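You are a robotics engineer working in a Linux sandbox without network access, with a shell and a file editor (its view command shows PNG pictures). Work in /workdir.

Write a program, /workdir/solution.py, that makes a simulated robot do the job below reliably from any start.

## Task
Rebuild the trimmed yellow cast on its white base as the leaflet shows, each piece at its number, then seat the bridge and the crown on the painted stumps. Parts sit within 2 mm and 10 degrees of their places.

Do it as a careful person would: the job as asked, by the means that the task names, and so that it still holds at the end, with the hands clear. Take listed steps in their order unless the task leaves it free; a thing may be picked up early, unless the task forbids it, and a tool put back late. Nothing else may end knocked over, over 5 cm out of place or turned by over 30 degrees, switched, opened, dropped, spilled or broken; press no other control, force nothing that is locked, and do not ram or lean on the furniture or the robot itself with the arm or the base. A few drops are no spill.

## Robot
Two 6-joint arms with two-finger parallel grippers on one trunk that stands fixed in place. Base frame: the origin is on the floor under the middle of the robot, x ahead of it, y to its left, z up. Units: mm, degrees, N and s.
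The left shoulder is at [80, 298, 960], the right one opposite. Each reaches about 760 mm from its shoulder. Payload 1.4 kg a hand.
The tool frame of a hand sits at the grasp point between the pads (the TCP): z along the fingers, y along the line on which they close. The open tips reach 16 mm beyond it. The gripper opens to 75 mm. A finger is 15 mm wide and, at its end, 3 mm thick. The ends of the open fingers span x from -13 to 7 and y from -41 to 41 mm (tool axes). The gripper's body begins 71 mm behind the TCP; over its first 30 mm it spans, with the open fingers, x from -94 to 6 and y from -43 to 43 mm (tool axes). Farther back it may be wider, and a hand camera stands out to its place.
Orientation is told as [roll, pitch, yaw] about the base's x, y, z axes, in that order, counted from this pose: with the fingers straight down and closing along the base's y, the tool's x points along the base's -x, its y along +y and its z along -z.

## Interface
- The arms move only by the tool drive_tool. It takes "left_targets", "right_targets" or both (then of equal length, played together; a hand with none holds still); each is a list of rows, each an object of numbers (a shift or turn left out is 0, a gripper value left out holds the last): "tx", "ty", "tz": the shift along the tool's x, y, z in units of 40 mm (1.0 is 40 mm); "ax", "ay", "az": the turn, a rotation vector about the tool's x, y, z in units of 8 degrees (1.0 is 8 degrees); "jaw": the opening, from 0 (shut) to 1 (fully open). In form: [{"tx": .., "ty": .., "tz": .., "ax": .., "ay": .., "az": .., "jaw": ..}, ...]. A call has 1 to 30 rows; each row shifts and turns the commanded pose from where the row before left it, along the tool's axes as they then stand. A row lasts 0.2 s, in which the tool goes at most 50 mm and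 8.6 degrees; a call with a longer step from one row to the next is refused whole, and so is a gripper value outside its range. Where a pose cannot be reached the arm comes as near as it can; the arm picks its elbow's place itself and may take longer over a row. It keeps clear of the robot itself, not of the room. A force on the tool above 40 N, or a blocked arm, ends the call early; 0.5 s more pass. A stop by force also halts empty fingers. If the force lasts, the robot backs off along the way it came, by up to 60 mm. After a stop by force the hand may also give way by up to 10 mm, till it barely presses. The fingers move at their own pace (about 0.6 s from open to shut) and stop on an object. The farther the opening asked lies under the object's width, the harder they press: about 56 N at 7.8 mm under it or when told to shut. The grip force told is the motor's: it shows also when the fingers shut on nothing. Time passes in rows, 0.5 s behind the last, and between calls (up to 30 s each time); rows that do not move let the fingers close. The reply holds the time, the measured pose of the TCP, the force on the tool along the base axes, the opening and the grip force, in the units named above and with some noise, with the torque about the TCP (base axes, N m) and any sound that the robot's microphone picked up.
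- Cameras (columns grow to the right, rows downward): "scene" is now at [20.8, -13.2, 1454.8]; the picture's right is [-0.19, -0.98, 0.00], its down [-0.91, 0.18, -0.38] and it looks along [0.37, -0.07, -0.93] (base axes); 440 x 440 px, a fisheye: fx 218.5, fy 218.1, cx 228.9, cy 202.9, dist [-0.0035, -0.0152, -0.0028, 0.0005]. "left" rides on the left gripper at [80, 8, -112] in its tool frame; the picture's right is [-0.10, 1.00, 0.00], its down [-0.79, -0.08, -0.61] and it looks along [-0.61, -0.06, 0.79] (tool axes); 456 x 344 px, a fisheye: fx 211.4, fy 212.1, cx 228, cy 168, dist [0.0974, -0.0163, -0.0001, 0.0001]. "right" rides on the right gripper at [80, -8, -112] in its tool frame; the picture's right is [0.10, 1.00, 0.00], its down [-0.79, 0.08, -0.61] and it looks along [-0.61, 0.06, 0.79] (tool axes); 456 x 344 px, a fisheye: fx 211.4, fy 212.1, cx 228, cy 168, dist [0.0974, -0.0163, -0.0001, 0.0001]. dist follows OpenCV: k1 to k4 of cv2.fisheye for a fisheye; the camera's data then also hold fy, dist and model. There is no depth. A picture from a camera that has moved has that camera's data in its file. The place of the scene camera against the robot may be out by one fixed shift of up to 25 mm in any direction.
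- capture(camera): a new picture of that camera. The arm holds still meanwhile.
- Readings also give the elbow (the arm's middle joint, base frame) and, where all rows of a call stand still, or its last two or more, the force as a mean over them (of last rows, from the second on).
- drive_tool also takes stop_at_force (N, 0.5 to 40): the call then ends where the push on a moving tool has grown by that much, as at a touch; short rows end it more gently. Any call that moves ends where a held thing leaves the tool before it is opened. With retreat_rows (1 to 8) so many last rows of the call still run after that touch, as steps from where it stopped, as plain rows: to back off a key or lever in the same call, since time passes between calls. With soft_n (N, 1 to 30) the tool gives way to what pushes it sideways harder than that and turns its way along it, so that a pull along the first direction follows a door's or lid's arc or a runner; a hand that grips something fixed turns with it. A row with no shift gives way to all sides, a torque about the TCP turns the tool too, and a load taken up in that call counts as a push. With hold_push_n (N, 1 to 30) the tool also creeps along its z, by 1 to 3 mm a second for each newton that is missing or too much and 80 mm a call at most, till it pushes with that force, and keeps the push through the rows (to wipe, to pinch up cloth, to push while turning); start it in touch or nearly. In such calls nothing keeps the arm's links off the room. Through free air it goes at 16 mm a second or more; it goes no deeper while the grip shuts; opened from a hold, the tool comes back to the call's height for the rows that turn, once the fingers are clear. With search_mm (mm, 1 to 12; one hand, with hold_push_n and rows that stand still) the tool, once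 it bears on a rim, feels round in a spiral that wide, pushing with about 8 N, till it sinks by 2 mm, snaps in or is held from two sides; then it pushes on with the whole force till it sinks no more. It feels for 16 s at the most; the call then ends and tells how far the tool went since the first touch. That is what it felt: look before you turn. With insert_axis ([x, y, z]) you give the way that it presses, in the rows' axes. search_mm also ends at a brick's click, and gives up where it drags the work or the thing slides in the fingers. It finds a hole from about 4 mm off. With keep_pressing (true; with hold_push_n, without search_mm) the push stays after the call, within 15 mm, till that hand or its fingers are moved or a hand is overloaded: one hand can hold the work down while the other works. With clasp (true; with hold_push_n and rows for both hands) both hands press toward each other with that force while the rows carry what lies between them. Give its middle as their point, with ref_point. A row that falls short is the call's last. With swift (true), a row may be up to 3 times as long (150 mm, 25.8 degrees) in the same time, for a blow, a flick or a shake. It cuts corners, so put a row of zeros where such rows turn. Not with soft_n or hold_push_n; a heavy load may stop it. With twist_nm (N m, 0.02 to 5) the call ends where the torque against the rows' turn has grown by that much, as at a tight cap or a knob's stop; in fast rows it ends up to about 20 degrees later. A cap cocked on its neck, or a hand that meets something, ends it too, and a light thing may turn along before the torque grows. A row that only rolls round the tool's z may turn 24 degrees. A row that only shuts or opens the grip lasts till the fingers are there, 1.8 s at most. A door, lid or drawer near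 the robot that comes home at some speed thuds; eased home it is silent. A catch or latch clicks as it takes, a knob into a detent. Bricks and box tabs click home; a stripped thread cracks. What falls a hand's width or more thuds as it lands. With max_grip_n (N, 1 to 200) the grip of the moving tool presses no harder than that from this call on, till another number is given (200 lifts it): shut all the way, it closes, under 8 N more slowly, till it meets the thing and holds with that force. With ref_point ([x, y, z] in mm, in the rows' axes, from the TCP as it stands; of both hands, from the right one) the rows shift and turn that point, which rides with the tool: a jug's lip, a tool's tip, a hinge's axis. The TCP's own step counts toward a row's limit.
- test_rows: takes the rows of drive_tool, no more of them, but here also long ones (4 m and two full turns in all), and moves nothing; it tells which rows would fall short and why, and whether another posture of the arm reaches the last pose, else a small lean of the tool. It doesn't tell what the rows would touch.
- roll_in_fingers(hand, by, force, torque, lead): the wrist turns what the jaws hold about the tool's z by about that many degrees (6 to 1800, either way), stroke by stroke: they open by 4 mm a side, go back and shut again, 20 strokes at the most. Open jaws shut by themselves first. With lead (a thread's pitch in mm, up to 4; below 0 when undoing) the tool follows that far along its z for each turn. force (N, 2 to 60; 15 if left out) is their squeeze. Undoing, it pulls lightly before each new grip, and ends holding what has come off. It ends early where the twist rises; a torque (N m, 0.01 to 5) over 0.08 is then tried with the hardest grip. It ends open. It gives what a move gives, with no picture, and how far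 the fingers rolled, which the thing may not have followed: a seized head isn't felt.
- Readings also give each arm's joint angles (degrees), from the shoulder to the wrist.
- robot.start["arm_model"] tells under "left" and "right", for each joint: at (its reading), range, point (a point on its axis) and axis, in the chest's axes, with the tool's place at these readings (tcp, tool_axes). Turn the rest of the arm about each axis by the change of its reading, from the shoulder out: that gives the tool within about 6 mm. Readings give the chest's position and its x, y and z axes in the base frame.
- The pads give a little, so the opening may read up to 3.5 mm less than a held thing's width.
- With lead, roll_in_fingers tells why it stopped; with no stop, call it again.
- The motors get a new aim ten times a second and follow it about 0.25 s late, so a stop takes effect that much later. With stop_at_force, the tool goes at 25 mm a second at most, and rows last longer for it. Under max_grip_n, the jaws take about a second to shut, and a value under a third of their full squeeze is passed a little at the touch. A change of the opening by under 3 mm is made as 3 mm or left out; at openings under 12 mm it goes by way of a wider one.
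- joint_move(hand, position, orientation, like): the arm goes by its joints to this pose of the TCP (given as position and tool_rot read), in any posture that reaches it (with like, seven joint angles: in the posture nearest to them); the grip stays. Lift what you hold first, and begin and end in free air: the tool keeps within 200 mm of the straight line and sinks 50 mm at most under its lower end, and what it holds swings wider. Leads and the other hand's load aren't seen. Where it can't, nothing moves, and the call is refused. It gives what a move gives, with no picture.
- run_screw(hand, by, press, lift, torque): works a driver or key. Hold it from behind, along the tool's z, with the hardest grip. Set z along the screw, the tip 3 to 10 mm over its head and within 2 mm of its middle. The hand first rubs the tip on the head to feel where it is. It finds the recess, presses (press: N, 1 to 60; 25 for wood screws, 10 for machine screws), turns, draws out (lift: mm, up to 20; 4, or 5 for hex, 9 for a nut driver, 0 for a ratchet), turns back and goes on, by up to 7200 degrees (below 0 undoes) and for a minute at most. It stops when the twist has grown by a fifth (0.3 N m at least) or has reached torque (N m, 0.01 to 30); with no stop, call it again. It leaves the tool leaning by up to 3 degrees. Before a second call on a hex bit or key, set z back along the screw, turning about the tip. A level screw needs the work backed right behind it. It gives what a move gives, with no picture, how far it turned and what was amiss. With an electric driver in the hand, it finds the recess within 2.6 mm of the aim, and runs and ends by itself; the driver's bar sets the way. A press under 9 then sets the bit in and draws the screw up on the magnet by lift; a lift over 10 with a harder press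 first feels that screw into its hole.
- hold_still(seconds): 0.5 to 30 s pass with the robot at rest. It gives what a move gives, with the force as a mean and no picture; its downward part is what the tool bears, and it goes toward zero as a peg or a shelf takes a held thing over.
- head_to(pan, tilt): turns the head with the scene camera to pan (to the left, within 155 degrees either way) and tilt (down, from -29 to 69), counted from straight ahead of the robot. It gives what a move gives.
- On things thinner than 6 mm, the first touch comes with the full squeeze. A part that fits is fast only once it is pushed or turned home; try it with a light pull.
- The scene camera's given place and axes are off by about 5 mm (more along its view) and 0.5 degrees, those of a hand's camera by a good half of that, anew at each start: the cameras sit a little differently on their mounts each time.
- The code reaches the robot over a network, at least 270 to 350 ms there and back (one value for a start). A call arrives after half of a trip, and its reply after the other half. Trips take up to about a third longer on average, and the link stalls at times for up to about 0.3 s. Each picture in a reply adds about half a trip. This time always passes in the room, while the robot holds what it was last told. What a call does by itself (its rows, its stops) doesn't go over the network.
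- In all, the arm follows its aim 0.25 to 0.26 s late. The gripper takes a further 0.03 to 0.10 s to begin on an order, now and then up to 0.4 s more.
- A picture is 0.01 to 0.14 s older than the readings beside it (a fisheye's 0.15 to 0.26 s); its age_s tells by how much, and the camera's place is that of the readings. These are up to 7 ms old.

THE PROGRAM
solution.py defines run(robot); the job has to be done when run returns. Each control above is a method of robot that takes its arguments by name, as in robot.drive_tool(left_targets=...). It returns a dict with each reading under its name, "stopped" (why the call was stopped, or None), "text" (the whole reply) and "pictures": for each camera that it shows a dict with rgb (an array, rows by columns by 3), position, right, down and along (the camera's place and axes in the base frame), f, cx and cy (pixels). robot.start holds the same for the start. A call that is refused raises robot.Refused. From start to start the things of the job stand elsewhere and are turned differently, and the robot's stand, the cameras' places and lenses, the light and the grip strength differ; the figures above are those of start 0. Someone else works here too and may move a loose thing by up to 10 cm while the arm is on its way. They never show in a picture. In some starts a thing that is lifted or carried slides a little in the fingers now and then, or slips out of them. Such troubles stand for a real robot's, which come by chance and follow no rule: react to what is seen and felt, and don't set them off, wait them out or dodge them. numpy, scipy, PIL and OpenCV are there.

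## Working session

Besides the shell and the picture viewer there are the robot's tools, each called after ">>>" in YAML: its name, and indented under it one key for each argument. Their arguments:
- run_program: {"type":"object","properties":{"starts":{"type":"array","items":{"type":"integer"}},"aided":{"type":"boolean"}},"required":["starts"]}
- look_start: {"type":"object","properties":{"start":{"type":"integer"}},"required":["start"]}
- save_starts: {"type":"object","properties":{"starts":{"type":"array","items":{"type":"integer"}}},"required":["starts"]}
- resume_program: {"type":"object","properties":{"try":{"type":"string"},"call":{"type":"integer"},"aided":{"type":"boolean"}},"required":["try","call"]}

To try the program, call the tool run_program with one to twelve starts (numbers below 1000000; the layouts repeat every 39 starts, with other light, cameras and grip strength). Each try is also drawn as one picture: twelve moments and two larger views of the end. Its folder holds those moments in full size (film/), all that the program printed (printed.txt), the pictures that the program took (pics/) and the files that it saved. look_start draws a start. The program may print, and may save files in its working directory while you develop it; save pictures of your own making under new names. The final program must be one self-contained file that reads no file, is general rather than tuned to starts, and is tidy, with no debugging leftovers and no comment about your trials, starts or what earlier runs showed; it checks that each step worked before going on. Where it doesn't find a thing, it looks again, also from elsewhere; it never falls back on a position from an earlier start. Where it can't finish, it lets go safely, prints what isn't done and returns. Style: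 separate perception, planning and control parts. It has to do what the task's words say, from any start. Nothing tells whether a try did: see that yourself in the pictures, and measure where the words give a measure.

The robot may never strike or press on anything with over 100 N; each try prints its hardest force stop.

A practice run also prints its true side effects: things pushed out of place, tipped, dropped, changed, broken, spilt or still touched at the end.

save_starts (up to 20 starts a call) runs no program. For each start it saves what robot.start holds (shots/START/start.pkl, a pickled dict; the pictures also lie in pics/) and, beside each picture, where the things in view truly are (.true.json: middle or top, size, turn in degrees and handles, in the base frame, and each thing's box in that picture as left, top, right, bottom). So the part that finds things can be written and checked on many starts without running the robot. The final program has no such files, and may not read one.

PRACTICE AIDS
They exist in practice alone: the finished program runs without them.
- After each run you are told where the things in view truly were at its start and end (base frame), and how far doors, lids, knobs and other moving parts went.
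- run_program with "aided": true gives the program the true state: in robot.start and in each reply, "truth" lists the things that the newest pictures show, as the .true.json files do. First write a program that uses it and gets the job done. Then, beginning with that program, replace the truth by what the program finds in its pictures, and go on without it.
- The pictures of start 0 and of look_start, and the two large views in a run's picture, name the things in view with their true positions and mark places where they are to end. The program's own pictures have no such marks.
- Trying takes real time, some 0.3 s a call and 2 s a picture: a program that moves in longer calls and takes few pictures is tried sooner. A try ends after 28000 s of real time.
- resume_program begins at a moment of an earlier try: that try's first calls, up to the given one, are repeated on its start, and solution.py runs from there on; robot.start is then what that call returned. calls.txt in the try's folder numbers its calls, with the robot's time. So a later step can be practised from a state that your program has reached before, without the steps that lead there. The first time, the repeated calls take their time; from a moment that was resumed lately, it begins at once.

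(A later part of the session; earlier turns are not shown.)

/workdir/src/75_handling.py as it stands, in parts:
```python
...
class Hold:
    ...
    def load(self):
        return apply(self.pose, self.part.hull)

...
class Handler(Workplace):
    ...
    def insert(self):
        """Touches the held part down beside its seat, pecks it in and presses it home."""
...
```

```bash
cd /workdir && cat src/80_run.py dev/harness.py dev/exp_run.py dev/mk.py
```

```text
# ======================================================================================
# The job.
# ======================================================================================

class Job(Handler):
    def recover(self, trouble):
        """Draws the working hand clear after a step that went wrong, with its part if it still has it."""
        print("Trouble:", trouble)
        say(); budget() #DEV
        arm, hold = self.active, self.hold
        if arm is not None:
            arm.reset_command()
            if hold is not None and arm.opening < hold.opening - 3.5:
                self.hold = None
                self.room.lose(hold.part, arm.tool[:3, 3])
            if self.hold is None and 3 < arm.opening < 45 and arm.jaw == 0:
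                arm.set_fingers(arm.opening + 1.7, 4)
                arm.set_fingers(arm.opening + RELEASE_PLAY)
            lowest = apply(arm.tool, PAD_CORNERS if self.hold is None else hold.load)[:, 2].min()
            floor = BENCH + (BASE_HEIGHT + 33 if self.room.from_base(arm.tool[:3, 3] * [1, 1, 0]) < 25 else 48)
            if lowest < floor - 3:
                arm.rise(floor - lowest)
        if isinstance(trouble, BaseMoved):
            self.find_cast()
            self.room.map_heights()

    def persist(self, step, rounds, failure):
        """Takes a step until it works, drawing clear after each trouble."""
        trouble = None
        for _ in range(rounds):
            try:
                if trouble is not None:
                    self.recover(trouble)
                return step(trouble)
            except Hopeless:
                raise
            except (Trouble, self.robot.Refused) as error:
                trouble = error
        raise Hopeless("%s (%s)" % (failure, trouble))

    def get_ready(self):
        """Finds the base and the leaflet, calibrates the arms and finds the parts."""
        def find_base_and_arms(_):
            if self.active is not None:
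                self.park(self.active)
            self.overview()
            self.calibrate()

        def find_parts(_):
            self.survey()
            self.find_parts()

        self.persist(find_base_and_arms, 4, "the base is not found")
        self.persist(find_parts, 3, "the bench cannot be surveyed")

    def place(self, part):
        """Takes a part to its seat, changing the grip on the way or beginning again as often as need be."""
        shunned, give, released = [], 0.0, False

        def attempt(trouble):
            nonlocal give, released
            if isinstance(trouble, NoGrip):
                give = min(give + 0.7, 2.8)
                if self.hold is None and part in self.room.loose:
                    self.look_around(self.room.loose[part].middle)
            stuck = isinstance(trouble, Stuck)
            for _ in range(6):
                if released:
                    self.check_seat(part)
                    released = False
                    if part in self.room.seated:
                        return
                    raise Trouble("the %s does not sit right" % part.name)
                find = None if self.hold else self.room.loose.get(part) or self.seek(part)
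                planner = Planner(part, self.room, [arm.calibration for arm in self.arms], shunned, give)
                if find:
                    index, grip = planner.first_grip(find)
                    shunned.append((index, grip.poses))
                    self.pick(find, self.arms[index], grip)
                hold = self.hold
                stage = planner.destination(self.arms.index(hold.arm), squared(hold.pose, hold.grip), hold.opening + 1,
                                            hold.arm.tool[:3, 3], stuck and not find)
                if stage is None:
                    self.insert()
                    released = True
                else:
                    self.put_down(stage)
            raise Trouble("no grip on the %s has led to its seat" % part.name)

        self.persist(attempt, 14, "the %s is not seated" % part.name)

    def review(self, _=None):
        """Looks over the cast from three sides, and checks anew the parts that are in doubt."""
        room = self.room
        for group in ((PIECES[1], PIECES[0], PIECES[2], BRIDGE), (PIECES[3], PIECES[4]), (PIECES[5], PIECES[6], CROWN)):
            view = self.side_view(group[0])
            for part in set_in_order(set(group) & set(room.seated)):
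                offset, score = fit_seated([view], room.base, part, room.seated)
                say('review', part.name[:5], fmt(to_twist(offset))[2], round(score, 2)) if not sits_right(offset, score) else 0 #DEV
                if not sits_right(offset, score):
                    self.check_seat(part)

    def assemble(self, parts):
        """Seats those parts, till a look at the whole cast bears out that all of them are in place."""
        for _ in range(4):
            for part in parts:
                if part not in self.room.seated:
                    self.place(part)
                    checkpoint(str(PARTS.index(part) + 1), self) #DEV
            self.persist(self.review, 3, "the cast cannot be looked over")
            if all(part in self.room.seated for part in parts):
                return
        raise Hopeless("the parts do not stay in place")

    def leave(self, _=None):
        """Puts down what is still held, and parks the arm."""
        if self.hold is not None:
            hold, planner = self.hold, Planner(self.hold.part, self.room, [arm.calibration for arm in self.arms], give=2.8)
            self.put_down(planner.resting_place(self.arms.index(hold.arm), squared(hold.pose, hold.grip), hold.opening + 1))
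        if self.active is not None:
            self.park(self.active)


def run(robot):
    job = Job(robot)
    try:
        job.get_ready()
        job.assemble(PIECES)
        job.assemble(PARTS)
    except Hopeless as trouble:
        print("Given up:", trouble)
    try:
        job.persist(job.leave, 3, "the arm cannot be parked")
    except Hopeless as trouble:
        print("Given up:", trouble)
    missing = [part.name for part in PARTS if part not in job.room.seated]
    print("Not in place: " + ", ".join(missing) if missing else "The cast is rebuilt, with the bridge and the crown on it.")


import pickle, sys, types, base64, zlib, time, traceback
np.set_printoptions(suppress=True, precision=2, linewidth=200)
PROXY=None; LOG=[]
def get_proxy(): return PROXY
class Proxy:
    def __init__(self, robot):
        global PROXY
        self.r=robot; self.n=0; self.start=robot.start; self.Refused=robot.Refused; PROXY=self; self.last=robot.start
        m=types.ModuleType(__name__); m.__dict__.update(globals()); sys.modules[__name__]=m
    def __reduce__(self): return (get_proxy,())
    def __getattr__(self,name):
        if name.startswith('__'): raise AttributeError(name)
        def call(**k):
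            self.n+=1; self.last=getattr(self.r,name)(**k); return self.last
        return call
def checkpoint(name,*state):
    pickle.dump((PROXY.n,pickle.dumps(state)),open('ck_%s.pkl'%name,'wb')); say('CK',name)
def restore():
    n,s=pickle.loads(zlib.decompress(base64.b64decode(CK))); PROXY.n=n; return pickle.loads(s)
def note(**k): LOG.append(dict(k,call=PROXY.n))
def save_log(): pickle.dump(LOG,open('log.pkl','wb'))
def snap(arm,**k):
    p=arm.look(); note(kind='pic',hand=arm.hand,camera=p.camera,joints=p.joints,tool=arm.tool,opening=arm.opening,**k); return p
def _by_name(name): return [p for p in PARTS if p.name==name][0]
Part.__reduce__=lambda self:(_by_name,(self.name,))

def fmt(c): return (np.asarray(c)*[1,1,1,57.3,57.3,57.3]).round(1)
def say(*a): open('say.txt','a').write(' '.join([str(PROXY.n)]+[re.sub(r' +',' ',str(x)).replace('[ ','[').replace(' ]',']') for x in a])+'\n')
import re
def shot(arm,view,what,parts,**k):
    p=view.picture; note(kind='shot',what=what,hand=arm.hand,rgb=cv2.imencode('.png',np.uint8(np.clip(p.rgb,0,255)))[1],camera=view.camera,opening=arm.opening,tool=arm.tool,joints=arm.joints,parts=parts,focal=p.focal,centre=p.centre,dist=p.distortion,truth=PROXY.last.get('truth'),**k)
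TROUBLES=[]
def budget():
    TROUBLES.append(1)
    if len(TROUBLES)>=LIMIT: raise RuntimeError('too many troubles')
LIMIT=14
def run(robot):
    robot=Proxy(robot); t0=time.process_time()
    try:
        if CK: w,=restore()
        else:
            w=Job(robot); w.get_ready(); checkpoint('0',w)
            say([(p.name[:3],round(float(f.score),1),round(lean(f.pose)),'R'*int(f.racked)) for p,f in w.room.loose.items() if f.score<1.05 or lean(f.pose)>1], len(w.room.loose))
        if BRIDGE not in w.room.seated: w.assemble(PIECES)
        w.assemble(PARTS)
        w.leave(); print('DONE')
    except Exception: print(traceback.format_exc()[-500:])
    finally: save_log(); say('cpu',round(time.process_time()-t0),'t',robot.last.get('time'))
import sys,glob,base64,zlib,ast,pickle
s=''.join(open(f).read() for f in sorted(glob.glob('/workdir/src/*.py')))
if len(sys.argv)>1: s+=open('/workdir/dev/harness.py').read()
else: s=''.join(l for l in s.splitlines(True) if not l.rstrip().endswith('#DEV'))
ck=None
for a in sys.argv[1:]:
    if a.endswith('.pkl'):
        b=open(a,'rb').read(); ck=base64.b64encode(zlib.compress(b)).decode(); print('resume at call',pickle.loads(b)[0])
    else: s+='\n'+open(a).read()
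if len(sys.argv)>1: s+='\nCK=%r\n'%ck
ast.parse(s); open('/workdir/solution.py','w').write(s); print(s.count('\n'),'lines')
```

```bash
cd /workdir && cat src/57_grips.py src/50_room.py
```

```text
# ======================================================================================
# Planning: how to grip a part, and where to put it down for another grip.
# ======================================================================================

PICK_PLAY, RELEASE_PLAY = 14.0, 9.0


@dataclass
class Grips:
    """Ways to hold a part: the tool's poses in the part's frame, the widths held, and how poor each grip is."""
    poses: np.ndarray
    widths: np.ndarray
    costs: np.ndarray

    def __getitem__(self, index):
        return Grips(self.poses[index], self.widths[index], self.costs[index])


def grips_across(part, frame):
    """The grips that close along the y axis of a frame on the part, rated by how the pads bear."""
    step, half, far = 0.5, 90, 1e5
    x, z = np.meshgrid(*[np.arange(-half, half + 1) * step] * 2, indexing="ij")
    faces = []
    for side in (1, -1):
        eye = apply(frame, (0, side * far, 0))
        distance, _ = part.shape.cast(eye, unit(apply(frame, np.c_[x.ravel(), 0 * x.ravel(), z.ravel()]) - eye))
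        faces.append(np.maximum(far - distance, -99).reshape(x.shape).astype(np.float32))
    pad = np.array([(u, v) for v in np.arange(15.5, -4, -1.2) for u in np.arange(5.7, v - 21.7, -1.2)])
    places = np.stack(np.meshgrid(*[np.arange(-10, 10.1, 1.0)] * 2, indexing="ij"), -1)
    found = []
    for angle, flip in itertools.product(np.arange(-180, 180, 7.5), (0, 180)):
        axes = turn("y", angle) @ turn("z", flip) @ FINGERS_DOWN
        points = places[:, :, None] + (pad - PAD_MIDDLE[::2]) @ axes[:3:2, :3:2].T
        cells = np.round(points / step).astype(int) + half
        heights = np.array([face[cells[..., 0], cells[..., 1]] for face in faces])
        tops = heights.max(-1)
        bearing = np.clip(1 - (tops[..., None] - heights) / 0.9, 0, 1) * (heights > -99)
        bearing /= bearing.sum(-1, keepdims=True) + 1e-9
        centres = bearing @ pad
        spreads = (np.einsum("sijp,pa,pb->sijab", bearing, pad, pad, optimize=True) - centres[..., None] * centres[..., None, :]).mean(0)
        apart = (centres[0] - centres[1])[..., None]
        skew = (apart * np.linalg.solve(spreads + 0.5 * np.eye(2), apart)).sum((-1, -2))
        size = np.maximum(np.linalg.det(spreads), 0) ** 0.25
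        quality = (size + ndimage.minimum_filter(size, 3)) / 2 * np.exp(-1.2 * skew)
        passes = (np.max(faces, (1, 2))[:, None, None] - tops).max(0) < PICK_PLAY / 3
        for i, j in np.argwhere((quality > 0.5) & passes):
            tool = frame @ shift(places[i, j, 0], (tops[0, i, j] - tops[1, i, j]) / 2, places[i, j, 1]) @ axes @ shift(*-PAD_MIDDLE)
            u, v = centres[:, i, j].mean(0)
            found.append((tool, tops[:, i, j].sum(), quality[i, j], apply(tool, (u, 0, v))))
    return found


def tip_heights(tools, widths):
    """The height of the lowest point of the open fingers."""
    return carried(tools, PAD_CORNERS)[..., 2].min(-1) - np.abs(tools[..., 2, 1]) * (widths + PICK_PLAY + 6) / 2


def fair_grips(tools, widths, floor):
    """Which tool poses come from above, close about level and keep the fingers over a floor."""
    return (tip_heights(tools, widths) > floor + 0.3) & (tools[:, 2, 2] < -0.55) & (np.abs(tools[:, 2, 1]) < 0.5)


def beside_neighbour(part, tools, widths):
    """Which grips keep the fingers off the piece that was seated last while a piece goes in."""
    other = PIECES[max(PIECES.index(part) - 1, 0)] if part in PIECES else part
    if other is part:
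        return np.ones(len(tools), bool)
    points = finger_points(0.0)
    points = points[points[:, 2] > 0]
    points = points + (widths[:, None, None] - 1) / 2 * np.repeat([[0, -1, 0], [0, 1, 0]], len(points) // 2, 0)
    return other.shape.distance(carried(inverse(other.seat) @ part.seat @ lifted(tools, 0.55 * part.entry), points)).min(1) > 1.3


@functools.lru_cache(maxsize=None)
def grips_of(part):
    """The fair grips of a part: across the arch, along it and, on a wide part, over its height."""
    body = shift(0, 0, 5)
    turns = [turn("z", yaw) for yaw in ((0, 45, 90, 135) if part is CROWN else (0, 90))]
    if part.wide:
        x, y, _ = part.hull[part.hull[:, 0].argmax()] - part.hull[part.hull[:, 0].argmin()]
        turns = [turn("z", yaw) for yaw in (-16, -8, 0, 8, 16, 90 + np.degrees(np.arctan2(y, x)))] + [turn("x", 90)]
    poses, widths, quality, contacts = map(np.array, zip(*(grip for axes in turns for grip in grips_across(part, body @ axes))))
    fair = [fair_grips(pose @ poses, widths, 0.0) for pose in [shift(0, 0, -0.27 * part.entry), shift(0, 0, 0.3 * part.foot)] + part.rests]
    usual = quality[fair[0] & (poses[:, 2, 2] < -0.9) & (np.abs(poses[:, 1, 1]) > 0.9)].max()
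    costs = 2.0 * np.maximum(np.log(usual / quality), -0.05) + 0.07 * np.linalg.norm(contacts - body[:3, 3], axis=1)
    costs += 3 * np.abs(poses[:, 0, 1] * poses[:, 1, 1]) * (part is CROWN)
    fair.append(fair[0] & (costs < 2.5))
    fair[-1][fair[-1]] = beside_neighbour(part, poses[fair[-1]], widths[fair[-1]])
    classes = np.unique(poses[:, :3, :3].round(2).reshape(-1, 9), axis=0, return_inverse=True)[1].ravel()
    keep = np.zeros(len(costs), bool)
    for first, second in itertools.combinations_with_replacement(fair, 2):
        order = np.array([k for k in np.lexsort((costs, classes)) if first[k] and second[k] and costs[k] < 2.5], int)
        keep[order[np.arange(len(order)) - np.searchsorted(classes[order], classes[order]) < 4]] = True
    return Grips(poses, widths, costs)[keep]


def view_costs(tools):
    """How poorly the camera tells where a part is on the bench: it should not look along it."""
    eyes = unit(carried(tools, camera_mount("left")[None, :3, 3] * [1, 0, 1])[:, 0] - carried(tools, PAD_MIDDLE[None])[:, 0])
    return np.float32(6 * np.maximum(0.55 - eyes[:, 2], 0))


def hover_rise(tools, part, pose):
    """How far over its grips of a lying or standing part the open hand is clear of it."""
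    return apply(pose, part.hull)[:, 2].max() + 15 - carried(tools, PAD_CORNERS)[..., 2].min(-1)


def lifted(tools, rise):
    tools = np.array(tools)
    tools[..., 2, 3] += rise
    return tools


def squared(held, grip):
    """A part's pose in the tool's frame as flat pads leave it: off the grip that was meant only along them."""
    pad = shift(*PAD_MIDDLE)
    slip = to_twist(inverse(pad) @ held @ grip @ pad) * [1, 0, 1, 0, 1, 0]
    return pad @ from_twist(slip) @ inverse(grip @ pad)


def poised(part, rest):
    """The pose to let a part go at. A curved piece overhangs its peg inward, and would rock over from a lean outward."""
    return rest @ turn("x", -2.0 * (part.wide and part in PIECES and lean(rest) < 1))


def landing_beside(part, seated):
    """A place in the frame of a part's seat where it lands flat, clear of the hole and of its neighbours."""
    if part not in PIECES:
        return np.array([0.0, -2.8])
    index, across = PIECES.index(part), np.zeros(3)
    for other, end, way in zip((index - 1, index + 1), ENDS[index], (1, -1)):
        if 0 <= other < len(PIECES) and PIECES[other] in seated:
            across += way * (inverse(part.seat) @ arch_pose(end))[:3, 0]
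    return (3.0 * across + [0, -3.0, 0])[:2]


def reach_costs(calibrations, tools, rises, give=0.0):
    """The strain on the arms at tool poses and at some heights over them."""
    costs = np.zeros((len(calibrations),) + tools.shape[:-2])
    for cost, calibration in zip(costs, calibrations):
        for rise in rises:
            joints = calibration.joints_for(lifted(tools, rise))
            margin = calibration.kinematics.margin(joints)
            strain = 0.06 * np.maximum(11 - margin, 0) + 0.02 * np.maximum(45 - joints[..., 2], 0) + np.abs(joints[..., 4] - 90) / 150
            cost[...] = np.maximum(cost, np.where(margin > 3 - 2 * give, strain, np.inf))
    return costs


def add_crowding(room, part, costs, tools, openings, least, wanted, give=0.0):
    """Adds the cost of the room that the hand lacks to those of the costs that are finite."""
    live = np.flatnonzero(np.isfinite(costs).any(0))
    for opening in np.unique(np.round(openings[live] * 2)):
        some = live[np.round(openings[live] * 2) == opening]
        body, tips = room.clearance(tools[some], opening / 2, part)
        lack = 0.04 * np.maximum(16 - body, 0) + 0.3 * np.maximum(wanted - tips, 0)
        costs[:, some] += np.where((body > 7 - 3 * give) & (tips > least - 0.5 * give), lack, np.inf)


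class Planner:
    """Finds the grip that takes a part to its seat, if need be by way of the bench and further grips.

    Costs come as arrays with a row for each arm and a column for each grip.
    """

    STAGE_COST, SEAT_HOVER, GIVE = 3.0, 33.0, 1.4

    def __init__(self, part, room, calibrations, shunned=(), give=0.0):
        self.part, self.room, self.calibrations, self.grips = part, room, calibrations, grips_of(part)
        self.give = give
        self.own = np.tile(self.grips.costs, (len(calibrations), 1))
        for arm, grip in shunned:
            self.own[arm] += 0.8 * (np.einsum("nij,ij->n", self.grips.poses[:, :3, :3], grip[:3, :3]) > 2.9)
        self.finish = self.seat_costs(self.grips)
        self.stages, self.table, self.checked = [], np.zeros((0,) + self.own.shape), []
        self.dimness = None
        self.unused_rests = [part.rests[:1], part.rests[1:]]

    def seat_costs(self, grips, give=0.0):
        """The costs of seating the part; a grip that has been taken already is allowed some give."""
        part, seat, give = self.part, self.room.base @ self.part.seat, max(give, self.give)
        tools, hover = seat @ grips.poses, self.SEAT_HOVER + part.foot - part.seat[2, 3]
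        sight = unit(carried(grips.poses, self.calibrations[0].mount[None, :3, 3] * [1, 0, 1])[:, 0])
        slant, tilt = np.degrees(np.arccos(np.clip([sight[:, 2], -grips.poses[:, 2, 2]], -1, 1)))
        low = carried(tools, PAD_CORNERS)[..., 2].min(-1) - self.room.base[2, 3]
        costs = (reach_costs(self.calibrations, tools, (0, hover), give) + 0.012 * tilt
                 + 0.05 * np.maximum(np.abs(slant - 36) - 18, 0) + 0.2 * np.maximum(3 - low, 0))
        costs[:, (tilt > 55 + 3 * give) | (slant > 76 + 3 * give) | (low < -0.32 * part.entry - give)] = np.inf
        entered, deep = (lifted(tools, np.maximum(share * part.entry + 0.7 * give, 1 - low)) for share in (0.55, 0.3))
        add_crowding(self.room, part, costs, entered, grips.widths - 1, 0.2, 2.0, give)
        add_crowding(self.room, part, costs, deep, grips.widths - 1, -3.0, 0.5, give)
        add_crowding(self.room, part, costs, deep, grips.widths + RELEASE_PLAY, 0.5, 1.5, give)
        add_crowding(self.room, part, costs, lifted(tools, hover), grips.widths, 3, 0, give)
        return costs

    def rest_costs(self, grips, pose, floor, thorough=True, give=0.0):
        """The costs of gripping the part, or letting it go, where it rests at a pose."""
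        tools, give = pose @ grips.poses, max(give, self.give)
        costs = np.full((len(self.calibrations), len(tools)), np.inf)
        tips, fair = tip_heights(tools, grips.widths) - floor, fair_grips(tools, grips.widths, floor - give)
        fair[fair] = carried(tools[fair], HAND_CORNERS)[..., 2].min(-1) > BENCH + 7 - 3 * give
        rise = hover_rise(tools[fair], self.part, pose)
        costs[:, fair] = (reach_costs(self.calibrations, tools[fair], (0, rise) if thorough else (rise,), give)
                          + 0.6 * (1 + tools[fair, 2, 2]))
        if thorough:
            openings = grips.widths + PICK_PLAY
            add_crowding(self.room, self.part, costs, lifted(tools, np.maximum(4 - tips, 0)), openings, 0.5, 3, give)
            add_crowding(self.room, self.part, costs, lifted(tools, 30), openings, 3, 0, give)
        return costs

    def add_stages(self, rests, near):
        """Adds the poses of those rests on clear spots of the bench to the places for a change of grip."""
        room_left = ndimage.distance_transform_edt(self.room.open_bench) * CELL
        for find in self.room.loose.values():
            if find.part is not self.part:
                room_left = np.minimum(room_left, np.linalg.norm(GRID[..., :2] - find.middle[:2], axis=2) - 15)
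        reach = np.min([np.linalg.norm((GRID - c.kinematics.root)[..., :2], axis=2) for c in self.calibrations], 0)
        merit = np.minimum(room_left, 60) - 0.15 * np.maximum(reach - 420, 0) - 0.3 * np.maximum(290 - GRID[..., 0], 0)
        merit[room_left < 24] = -np.inf
        for _ in range(9):
            cell = np.unravel_index(merit.argmax(), merit.shape)
            if not np.isfinite(merit[cell]):
                break
            spot = GRID[cell]
            merit[np.linalg.norm(GRID - spot, axis=2) < 55] = -np.inf
            way = np.linalg.norm(spot - near) + np.linalg.norm(spot - self.room.base[:3, 3])
            cost = self.STAGE_COST + way / 1000 + 0.01 * max(50 - room_left[cell], 0)
            self.stages += [(shift(*spot) @ turn("z", yaw) @ rest, cost + 0.04 * rank ** 2)
                            for rank, rest in enumerate(rests) for yaw in range(0, 360, 20)]
        rows = [np.float32(self.rest_costs(self.grips, pose, BENCH, False)) for pose, _ in self.stages[len(self.table):]]
        self.table = np.array(list(self.table) + rows, np.float32).reshape((-1,) + self.own.shape)
        self.checked += [False] * len(rows)
        self.dimness = np.array([view_costs(pose @ self.grips.poses) for pose, _ in self.stages])[:, None]

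    def values(self):
        """What is left to pay from each stage on, and from each grip on."""
        fees, value, onward = np.array([cost for _, cost in self.stages]), self.finish, np.zeros(0)
        for _ in range(4 if self.stages else 0):
            onward = fees + (self.table + self.dimness + np.float32(self.own + value)).min((1, 2))
            value = np.minimum(self.finish, (self.table + np.float32(onward)[:, None, None]).min(0))
        return onward, value

    def solve(self, near, choose):
        """The first step of the cheapest plan; choose gives that step, its cost, and the stage that it leads to."""
        while True:
            for _ in range(40):
                onward, value = self.values()
                step, cost, stage = choose(onward, value)
                if not np.isfinite(cost) or stage is None or self.checked[stage]:
                    break
                self.table[stage], self.checked[stage] = self.rest_costs(self.grips, self.stages[stage][0], BENCH), True
            if cost < (np.inf if self.stages or not self.unused_rests else self.STAGE_COST + 1):
                return step
            if not self.unused_rests:
                raise NoGrip("no grip takes the %s to its seat" % self.part.name)
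            self.add_stages(self.unused_rests.pop(0), near)

    def first_grip(self, find):
        """The arm's index and the grip for a part where it was found."""
        floor = self.room.base[2, 3] if find.floor is None else find.floor
        start = self.own + self.rest_costs(self.grips, find.pose, floor) + view_costs(find.pose @ self.grips.poses)

        def choose(onward, value):
            arm, grip = np.unravel_index((start + value).argmin(), start.shape)
            staged = value[arm, grip] < self.finish[arm, grip]
            return (arm, self.grips[grip]), (start + value)[arm, grip], (self.table[:, arm, grip] + onward).argmin() if staged else None

        return self.solve(find.middle, choose)

    def destination(self, arm, held, width, near, must_stage=False):
        """Where to put down a part that an arm holds, or None if it can go to its seat."""
        grip = Grips(inverse(held)[None], np.array([width]), np.zeros(1))
        direct = np.inf if must_stage else self.seat_costs(grip, self.GIVE)[arm, 0]
        if np.isfinite(direct) and (not self.stages or direct < self.STAGE_COST + 1):
            return None

        def choose(onward, _):
            best = (None, direct, None)
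            for stage in np.argsort(onward):
                if onward[stage] >= best[1]:
                    break
                pose = self.stages[stage][0]
                if onward[stage] + self.rest_costs(grip, pose, BENCH, False, self.GIVE)[arm, 0] < best[1]:
                    cost = onward[stage] + self.rest_costs(grip, pose, BENCH, True, self.GIVE)[arm, 0]
                    best = min(best, (pose, cost, stage), key=lambda item: item[1])
            return best

        return self.solve(near, choose)

    def resting_place(self, arm, held, width):
        """Any pose at which an arm can put down the part that it holds."""
        grip = Grips(inverse(held)[None], np.array([width]), np.zeros(1))
        self.add_stages(self.part.rests, self.room.base[:3, 3])
        for pose, _ in sorted(self.stages, key=lambda stage: stage[1]):
            if np.isfinite(self.rest_costs(grip, pose, BENCH)[arm, 0]):
                return pose
        raise NoGrip("there is no place to put the %s down" % self.part.name)


# ======================================================================================
# Planning: what stands in the way.
# ======================================================================================

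def box_surface(low, high, spacing):
    """Points all over the faces of a box."""
    axes = [np.linspace(a, b, max(2, int(np.ceil((b - a) / spacing)) + 1)) for a, b in zip(low, high)]
    points = np.array(list(itertools.product(*axes)))
    return points[(np.isclose(points, low) | np.isclose(points, high)).any(1)]


HAND_BODY = np.vstack([box_surface((-94, -45, -88), (6, 45, -71), 18), box_surface((-94, -60, -130), (6, 60, -101), 30),
                       box_surface((-84, -40, -270), (-4, 40, -160), 45),
                       box_surface((62, -24, -132), (100, 24, -94), 16), box_surface((20, -12, -150), (50, 12, -125), 30)])
HAND_CORNERS = HAND_BODY[ConvexHull(HAND_BODY).vertices]


def finger_points(opening):
    """Points on the fingers, close together near the tips."""
    z = np.array([16, 13, 10, 6, 1, -5, -12, -21, -32, -45, -58.0])
    cuts = np.array(FINGER_CUTS)[::-1]
    back, inner, outer = (np.interp(z, cuts[:, 0], cuts[:, k]) for k in (1, 2, 3))
    x = np.linspace(back, FINGER_FRONT + 0.5, 6)
    return np.vstack([np.stack(np.broadcast_arrays(x, side * (opening / 2 + y), z), -1).reshape(-1, 3)
                      for side in (-1, 1) for y in (inner, outer)])


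def carried(poses, points):
    """Points of the tool at each of a stack of tool poses."""
    return points @ np.swapaxes(poses[..., :3, :3], -1, -2) + poses[..., None, :3, 3]


class Room:
    """The bench, the leaflet with the wall behind it, the base, the parts, the other clutter and the robot's trunk."""

    def __init__(self):
        self.leaflet, self.leaflet_doubt = None, 40.0
        self.base = None
        self.loose, self.last_seen = {}, {}
        self.seated = []
        self.survey = Survey()
        self.heights = self.wide_heights = np.full(GRID.shape[:2], CLUTTER)
        self.open_bench = np.zeros(GRID.shape[:2], bool)

    def lose(self, part, point):
        """Notes that a part is no longer known to lie anywhere, and where it last was."""
        self.loose.pop(part, None)
        self.last_seen[part] = point

    def map_heights(self, unknown=()):
        """Takes over the survey's heights, less the known parts; the unknown spots count as tall."""
        heights, racks = self.survey.heights(), self.survey.racks()
        self.open_bench = self.survey.bench()
        for find in self.loose.values():
            outline = cv2.convexHull(np.c_[cell_of(apply(find.pose, find.part.hull))][:, ::-1].astype(np.int32))
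            under = cv2.dilate(cv2.fillConvexPoly(np.zeros(heights.shape, np.uint8), outline, 1), disc(2)) > 0
            self.survey.cleared[under] = np.where(racks[under] | find.racked, RACK_TOP, 0)
        heights = np.minimum(heights, self.survey.cleared)
        self.open_bench |= self.survey.cleared == 0
        for spot in unknown:
            under = np.linalg.norm(GRID[..., :2] - spot[:2], axis=2) < 20
            heights[under] = np.maximum(heights[under], 36)
            self.open_bench &= ~under
        heights[self.from_base(GRID) < 3] = 0
        heights[self.from_leaflet(GRID + [0, 0, 10]) + self.leaflet_doubt < 3] = 0
        heights = ndimage.grey_opening(np.float32(heights), 2)
        self.heights, self.wide_heights = cv2.dilate(heights, disc(1)), cv2.dilate(heights, disc(5))

    def bodies(self, ignore=None):
        """The shapes and poses of the parts, but for one."""
        return ([(find.part.shape, find.pose) for find in self.loose.values() if find.part is not ignore]
                + [(part.shape, self.base @ part.seat) for part in self.seated if part is not ignore])

    def from_leaflet(self, points):
        x, y, z = np.moveaxis(apply(inverse(self.leaflet), points), -1, 0)
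        slope = np.radians(LEAFLET_LEAN)
        face = (z - 7.5) * np.sin(slope) - y * np.cos(slope)
        board = np.maximum.reduce([np.abs(x) - LEAFLET_WIDTH / 2, face, -y - 3, z - 7.5 - LEAFLET_LENGTH * np.cos(slope)])
        return np.minimum(board, LEAFLET_DEPTH - 20 - y) - self.leaflet_doubt

    def from_base(self, points):
        x, y, z = np.moveaxis(apply(inverse(self.base), points), -1, 0)
        return np.maximum(np.hypot(x, y) - 52, z)

    @staticmethod
    def from_trunk(points):
        return np.maximum(points[..., 0] - 165, points[..., 2] - 920)

    def distances(self, points, ignore=None, wide=False):
        """About how far each point is from everything but the ignored part."""
        heights = self.wide_heights if wide else self.heights
        distance = np.minimum.reduce([points[..., 2] - BENCH - heights[cell_of(points)],
                                      self.from_leaflet(points), self.from_base(points), self.from_trunk(points)])
        low = points[..., 2] < BENCH + BASE_HEIGHT + 45
        points, nearest = points[low], distance[low]
        for shape, pose in self.bodies(ignore):
            near = ((points - pose[:3, 3]) ** 2).sum(-1) < 48 ** 2
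            if near.any():
                nearest[near] = np.minimum(nearest[near], shape.distance(apply(inverse(pose), points[near])))
        distance[low] = nearest
        return distance

    def clearance(self, poses, opening, ignore=None, load=None):
        """For tool poses: the room left to the hand's body, and to its fingers and their load."""
        fingers = finger_points(opening) if load is None else np.vstack([finger_points(opening), load])
        return [self.distances(carried(poses, points), ignore, wide).min(-1) for points, wide in ((HAND_BODY, True), (fingers, False))]
```

```bash
cd /workdir && cat > dev/t_send.py <<'E'
import sys,pickle,numpy as np
sys.path.insert(0,'dev')
from env import *
L=[]
for r in sys.argv[1:]:
    L+=pickle.load(open('runs/%s/log.pkl'%r,'rb'))
for e in L:
    if e['kind']=='eased': print(e)
for e in L:
    if e['kind']=='send' and e['by'] in('nudge',):
        c=e['commands']
        print(e['call'],e['hand'][0],e['was'].round(0),'ask',(c[-1]-c[0]).round(2),'rest-was',(c[-1]+np.array([0.0, 0.12, 0.08, -0.03, 0.0, 0.0])-e['was']).round(2),'got',(e['now']-e['was']).round(2))
E
cat dev/env.py; python dev/t_send.py 037_start6
```

```text
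import glob,pickle,json,sys,time
for _f in sorted(glob.glob('/workdir/src/*.py')): exec(compile(open(_f).read(),_f,'exec'))
np.set_printoptions(suppress=True,precision=2,linewidth=200)
def loadpic(f,white=(1,1,1)):
    d=json.load(open(f[:-4]+'.json')); d['rgb']=cv2.imread(f)[...,::-1]
    return Picture(d,white)
def things(s):
    th={}
    for c in ['scene','left','right']:
        for t in json.load(open(f'/workdir/shots/{s}/pics/000_{c}.true.json'))['things']: th[t['name']]=t
    return th
def draw(view,bodies,size=360,half=None,rot=True,text='',ticks=True,centre=None):
    pic=view.picture
    uv=pic.pixels(apply(inverse(view.camera)@bodies[0][1],bodies[0][0].corners))
    c=(uv.min(0)+uv.max(0))/2 if centre is None else np.array(centre,float); half=half or max(14,np.ptp(uv,axis=0).max()*0.62); k=size/2/half; sg=-1 if rot else 1
    g=(np.arange(size)-size/2+.5)/k*sg
    im=pic.sample(np.stack(np.meshgrid(g+c[0],g+c[1]),-1),interpolation=cv2.INTER_CUBIC)
    im=np.clip(im*235/max(1,np.percentile(im,99.5)),0,255).astype(np.uint8)[...,::-1].copy()
    to=lambda p:tuple(np.int32(((p-c)*k*sg+size/2-.5)*16))
    for sh,T in bodies:
        e=Edges(view,sh,T,2)
        if not len(e.index): continue
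        gap,sure,tot=e.misses(T,0.8)
        for p,n,gp,t,f in zip(e.pixels,e.normal,gap,tot,e.faint):
            col=(255,0,255) if t<0.2 else (255,200,0) if f else (0,0,255)
            cv2.circle(im,to(p),14,col,-1,cv2.LINE_AA,4)
            if t>0.2 and ticks: cv2.line(im,to(p),to(p+n*gp*3),(0,255,0),1,cv2.LINE_AA,4)
    cv2.putText(im,text,(3,13),0,.42,(0,255,255),1,cv2.LINE_AA)
    return im
def sheet(ims,cols,out='/workdir/dev/a.png'):
    ims=list(ims)
    while len(ims)%cols: ims.append(np.zeros_like(ims[0]))
    cv2.imwrite(out,np.vstack([np.hstack(ims[i:i+cols]) for i in range(0,len(ims),cols)]))
sys.modules['<run_path>']=sys.modules['__main__']
def get_proxy(): return None
def loadck(f): return pickle.loads(pickle.load(open(f,'rb'))[1])
def loadlog(d):
    L=pickle.load(open(d+'/log.pkl','rb'))
    for e in L:
        if e.get('kind')=='pic':
            fs=sorted(glob.glob(d+'/pics/*_%s.png'%e['hand'])); e['dir']=d
    return L
def logpic(e):
    d=json.load(open('/workdir/shots/0/pics/000_left.json')); d['rgb']=e['rgb']; p=Picture(d); p.camera=e['camera']; p.joints=e['joints']; p.opening=e['opening']; return p
def whole(p,scale=1):
    return cv2.resize(np.uint8(np.clip(p.rgb,0,255))[::-1,::-1,::-1],None,fx=scale,fy=scale,interpolation=cv2.INTER_AREA)

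def note(**k): pass
def _by_name(name): return [p for p in PARTS if p.name==name][0]
def say(*a): pass
def shot(*a,**k): pass
def fmt(c): return (np.asarray(c)*[1,1,1,57.3,57.3,57.3]).round(1)
def budget(): passTraceback (most recent call last):
  File "/workdir/dev/t_send.py", line 6, in <module>
    L+=pickle.load(open('runs/%s/log.pkl'%r,'rb'))
       ~~~~~~~~~~~^^^^^^^^^^^^^^^^^^^^^^^^^^^^^^^^
AttributeError: Can't get attribute '_by_name' on <module '__main__' from '/workdir/dev/t_send.py'>
```

```bash
cd /workdir && sed -i 's/^from env import \*/exec(open("dev\/env.py").read())/' dev/t_send.py && python dev/t_send.py 037_start6
```

```text
{'kind': 'eased', 'was': 13.2, 'now': 13.6, 'force': 6.4, 'call': 186}
{'kind': 'eased', 'was': 13.2, 'now': 13.6, 'force': 5.8, 'call': 226}
{'kind': 'eased', 'was': 13.4, 'now': 13.9, 'force': 5.6, 'call': 264}
163 l [ 25.  71.  41.  62.  91. -38.] ask [-0.07  0.33 -0.61  0.59 -0.3  -0.08] rest-was [ 0.    0.   -0.45  0.37 -0.36  0.  ] got [-0.07 -0.2  -1.37  0.9  -0.33  0.02]
165 l [ 25.  70.  40.  63.  91. -38.] ask [-0.1  -0.19  0.4  -0.43  0.15  0.53] rest-was [ 0.   -0.    1.35 -1.03  0.    0.57] got [-0.15  0.14  2.21 -1.47 -0.12  0.64]
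167 l [ 25.  71.  42.  62.  91. -37.] ask [-0.03  0.2  -0.66  0.69  0.06 -0.21] rest-was [ 0.   -0.   -1.4   1.02  0.   -0.25] got [ 0.02 -0.19 -2.49  1.65 -0.09 -0.3 ]
169 l [ 25.  70.  40.  64.  91. -37.] ask [-0.01 -0.15  0.54 -0.3   0.03 -0.48] rest-was [-0.    0.    1.16 -0.82  0.   -0.45] got [ 0.03  0.09  1.47 -0.89 -0.09 -0.47]
171 l [ 25.  71.  41.  63.  91. -38.] ask [ 0.03  0.24 -0.46  0.04  0.03  1.  ] rest-was [-0.    0.   -0.51  0.    0.    1.  ] got [-0.01  0.13 -0.52  0.02 -0.19  0.89]
183 l [ 50.  57.  68.  50.  90. -68.] ask [-0.06 -0.54 -0.47  1.02 -0.07  0.05] rest-was [ 0.   -0.   -0.31  0.31  0.   -0.  ] got [-0.07 -0.12 -0.62  0.61 -0.06 -0.06]
184 l [ 50.  57.  67.  50.  90. -68.] ask [-0.07 -0.12  0.22 -0.1  -0.06 -0.06] rest-was [-0.   -0.    0.53 -0.4   0.   -0.  ] got [-0.07  0.05  0.58 -0.31 -0.02 -0.08]
202 l [ 40.  52.  77.  46.  91. 102.] ask [ 0.07  0.37 -0.89  0.98  0.07  0.02] rest-was [ 0.    0.   -0.36  0.69  0.    0.  ] got [-0.   -0.04 -0.17  0.64 -0.14  0.06]
242 l [55. 69. 45. 62. 91. -0.] ask [ 0.07  0.47 -0.87  0.43  0.03 -0.86] rest-was [ 0.    0.   -0.69  0.38  0.   -0.94] got [-0.06 -0.05 -0.51  0.33 -0.22 -0.95]
```

```bash
cd /workdir && python dev/mk.py dev/exp_run.py && rm -rf dev/src_038 && cp -r src dev/src_038
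```

```text
2781 lines
```

>>> run_program:
  starts: [1,3,7,8]
  aided: true

```text
start 1: the program ran to its end; ended at 966 s after 405 calls; force stops 0; side effects: none; picture: runs/038_start1/film.png
truly, at the start (base frame, mm): white cast base middle [496.0, -71.0, 767.0], turned 134.0 degrees; red die middle [491.0, 61.0, 754.0], turned -30.0 degrees; blue die middle [387.0, -99.0, 754.0], turned 139.0 degrees; short front piece middle [403.0, -18.0, 760.0], turned -44.0 degrees; long front piece middle [446.0, -159.0, 755.0], turned 2.0 degrees; molar piece middle [498.0, -192.0, 745.0], turned -9.0 degrees; porcelain bridge middle [455.0, 37.0, 766.0], turned -44.0 degrees; wooden die rack middle [402.0, -19.0, 753.0], turned -44.0 degrees; cast leaflet middle [711.0, 30.0, 873.0], turned -48.0 degrees
truly, at the end (base frame, mm): white cast base middle [496.0, -71.0, 767.0], turned 134.0 degrees; red die middle [505.0, -98.0, 798.0], turned 49.0 degrees; short front piece middle [403.0, -18.0, 760.0], turned -44.0 degrees; long front piece middle [390.0, -119.0, 749.0], turned 10.0 degrees; green die middle [649.0, -125.0, 754.0], turned -105.0 degrees; molar piece middle [498.0, -192.0, 745.0], turned -9.0 degrees; porcelain bridge middle [455.0, 37.0, 766.0], turned -44.0 degrees; porcelain crown middle [584.0, -181.0, 766.0], turned -45.0 degrees; cast leaflet middle [711.0, 30.0, 873.0], turned -48.0 degrees; wooden die rack middle [402.0, -19.0, 753.0], turned -44.0 degrees; wooden die rack middle [558.0, -208.0, 753.0], turned -45.0 degrees; blue polishing lens middle [685.0, -183.0, 764.0], turned -45.0 degrees; black sanding drum middle [705.0, -202.0, 767.0], turned -45.0 degrees; green polishing cone middle [724.0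, -221.0, 770.0], turned -45.0 degrees; blue drying rack middle [723.0, -221.0, 749.0], turned -45.0 degrees; white felt wheel middle [742.0, -241.0, 763.0], turned -45.0 degrees
Trouble: the gap piece is not where it was
t.name)
    ~~~~~~~~~~~~^^^^^^^^^^^^^^^^^^^^^^^^^^^^^^^^^^^^^^^^^^^^^^^^^
  File "solution.py", line 2625, in persist
    return step(trouble)
  File "solution.py", line 2665, in attempt
    find = None if self.hold else self.room.loose.get(part) or self.seek(part)
                                                               ~~~~~~~~~^^^^^^
  File "solution.py", line 2234, in seek
    raise Hopeless("the %s is not to be found" % part.name)
<run_path>.Hopeless: the gap piece is not to be found

start 3: the program ran to its end; ended at 1900 s after 751 calls; force stops 0; side effects: none; picture: runs/038_start3/film.png
truly, at the start (base frame, mm): white cast base middle [523.0, -7.0, 767.0], turned -33.0 degrees; red die middle [434.0, -69.0, 754.0], turned 40.0 degrees; gap piece middle [437.0, 139.0, 751.0], turned 88.0 degrees; blue die middle [561.0, 119.0, 754.0], turned 128.0 degrees; short front piece middle [389.0, 17.0, 760.0], turned -48.0 degrees; long front piece middle [544.0, -248.0, 755.0], turned 126.0 degrees; green die middle [501.0, -160.0, 754.0], turned 145.0 degrees; porcelain bridge middle [444.0, 69.0, 766.0], turned -48.0 degrees; wooden die rack middle [388.0, 17.0, 753.0], turned -48.0 degrees; wooden die rack middle [600.0, -82.0, 753.0], turned -42.0 degrees; cast leaflet middle [726.0, 145.0, 873.0], turned -44.0 degrees
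truly, at the end (base frame, mm): white cast base middle [523.0, -7.0, 767.0], turned -33.0 degrees; short front piece middle [504.0, -17.0, 799.0], turned -69.0 degrees; long front piece middle [525.0, -28.0, 799.0], turned 14.0 degrees; green die middle [545.0, -18.0, 798.0], turned 42.0 degrees; molar piece middle [674.0, -177.0, 745.0], turned 124.0 degrees; porcelain crown middle [626.0, -53.0, 766.0], turned -42.0 degrees; bur stand middle [639.0, -235.0, 751.0], turned -45.0 degrees; black sanding drum middle [705.0, -131.0, 767.0], turned -45.0 degrees; green polishing cone middle [724.0, -150.0, 770.0], turned -45.0 degrees; blue drying rack middle [723.0, -151.0, 749.0], turned -45.0 degrees; blue polishing lens middle [685.0, -112.0, 764.0], turned -45.0 degrees; white felt wheel middle [742.0, -170.0, 763.0], turned -45.0 degrees; pink grinding stone middle [761.0, -188.0, 766.0], turned -45.0 degrees; wooden die rack middle [600.0, -82.0, 753.0], turned -42.0 degrees; orange bench towel middle [911.0, -336.0, 759.0], its own corners [[892.0, -437.0, 741.0], [1017.0, -396.0, 745.0], [895.0, -240.0, 752.0], [779.0, -261.0, 741.0]], 31% lying open; cast leaflet middle [726.0, 145.0, 873.0], turned -44.0 degrees
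Trouble: the molar piece is not where it was
Trouble: the molar piece is not where it was
Trouble: the molar piece is not where it was
Trouble: the molar piece is not where it was
Trouble: the molar piece is not where it was
Trouble: the molar piece is not where it was
Trouble: the molar piece is not where it was
Trouble: the molar piece is not where it was
Trouble: the molar piece is not where it was
Trouble: the molar piece is not where it was
Trouble: the molar piece is not where it was
Trouble: the molar piece is not where it was
Trouble: the molar piece is not where it was
                                    ~~~~~~~~~~^^^^^^^^
  File "solution.py", line 2699, in assemble
    self.place(part)
    ~~~~~~~~~~^^^^^^
  File "solution.py", line 2681, in place
    self.persist(attempt, 14, "the %s is not seated" % part.name)
    ~~~~~~~~~~~~^^^^^^^^^^^^^^^^^^^^^^^^^^^^^^^^^^^^^^^^^^^^^^^^^
  File "solution.py", line 2630, in persist
    raise Hopeless("%s (%s)" % (failure, trouble))
<run_path>.Hopeless: the molar piece is not seated (the molar piece is not where it was)

start 7: the program ran to its end; ended at 319 s after 112 calls; force stops 0; side effects: none; picture: runs/038_start7/film.png
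truly, at the start (base frame, mm): white cast base middle [542.0, 2.0, 767.0], turned -66.0 degrees; red die middle [504.0, -100.0, 754.0], turned -145.0 degrees; gap piece middle [504.0, 111.0, 751.0], turned 125.0 degrees; blue die middle [454.0, -101.0, 754.0], turned -40.0 degrees; short front piece middle [415.0, 29.0, 760.0], turned -46.0 degrees; long front piece middle [482.0, -177.0, 755.0], turned 9.0 degrees; green die middle [357.0, 71.0, 754.0], turned 118.0 degrees; molar piece middle [555.0, -258.0, 745.0], turned -115.0 degrees; porcelain bridge middle [469.0, 83.0, 766.0], turned -46.0 degrees; wooden die rack middle [415.0, 29.0, 753.0], turned -46.0 degrees
truly, at the end (base frame, mm): white cast base middle [542.0, 2.0, 767.0], turned -66.0 degrees; red die middle [504.0, -100.0, 754.0], turned -145.0 degrees; gap piece middle [504.0, 111.0, 751.0], turned 125.0 degrees; blue die middle [454.0, -101.0, 754.0], turned -40.0 degrees; long front piece middle [482.0, -177.0, 755.0], turned 9.0 degrees; molar piece middle [555.0, -258.0, 745.0], turned -115.0 degrees; porcelain bridge middle [469.0, 83.0, 766.0], turned -46.0 degrees
Trouble: no clear way for the left arm
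Trouble: no clear way for the left arm
Trouble: no clear way for the left arm
Trouble: no clear way for the left arm
Trouble: no clear way for the left arm
Trouble: no clear way for the left arm
Trouble: no clear way for the left arm
Trouble: no clear way for the left arm
Trouble: no clear way for the left arm
Trouble: no clear way for the left arm
Trouble: no clear way for the left arm
Trouble: no clear way for the left arm
Trouble: no clear way for the left arm
e(PIECES)
                                    ~~~~~~~~~~^^^^^^^^
  File "solution.py", line 2699, in assemble
    self.place(part)
    ~~~~~~~~~~^^^^^^
  File "solution.py", line 2681, in place
    self.persist(attempt, 14, "the %s is not seated" % part.name)
    ~~~~~~~~~~~~^^^^^^^^^^^^^^^^^^^^^^^^^^^^^^^^^^^^^^^^^^^^^^^^^
  File "solution.py", line 2630, in persist
    raise Hopeless("%s (%s)" % (failure, trouble))
<run_path>.Hopeless: the red die is not seated (no clear way for the left arm)

start 8: the program ran to its end; ended at 1516 s after 725 calls; force stops 0; side effects: none; picture: runs/038_start8/film.png
truly, at the start (base frame, mm): white cast base middle [527.0, 87.0, 767.0], turned -176.0 degrees; red die middle [492.0, -39.0, 754.0], turned 64.0 degrees; gap piece middle [508.0, 230.0, 751.0], turned -45.0 degrees; blue die middle [464.0, -11.0, 754.0], turned 134.0 degrees; short front piece middle [366.0, 101.0, 760.0], turned -46.0 degrees; long front piece middle [529.0, -101.0, 760.0], turned -50.0 degrees; green die middle [365.0, -14.0, 754.0], turned 104.0 degrees; molar piece middle [396.0, 21.0, 745.0], turned -159.0 degrees; porcelain bridge middle [418.0, 155.0, 766.0], turned -46.0 degrees; wooden die rack middle [365.0, 100.0, 753.0], turned -46.0 degrees; cast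 leaflet middle [723.0, 218.0, 873.0], turned -46.0 degrees; wooden die rack middle [557.0, -78.0, 753.0], turned -50.0 degrees
truly, at the end (base frame, mm): white cast base middle [527.0, 87.0, 767.0], turned -176.0 degrees; red die middle [553.0, 76.0, 798.0], turned 99.0 degrees; gap piece middle [551.0, 86.0, 795.0], turned 107.0 degrees; blue die middle [547.0, 94.0, 798.0], turned 117.0 degrees; short front piece middle [536.0, 106.0, 799.0], turned 149.0 degrees; long front piece middle [513.0, 102.0, 799.0], turned -132.0 degrees; green die middle [503.0, 83.0, 798.0], turned -100.0 degrees; molar piece middle [502.0, 72.0, 799.0], turned -91.0 degrees; porcelain bridge middle [550.0, 84.0, 812.0], turned 108.0 degrees; porcelain crown middle [503.0, 83.0, 812.0], turned -101.0 degrees
Trouble: the molar piece has been moved
DONE
```

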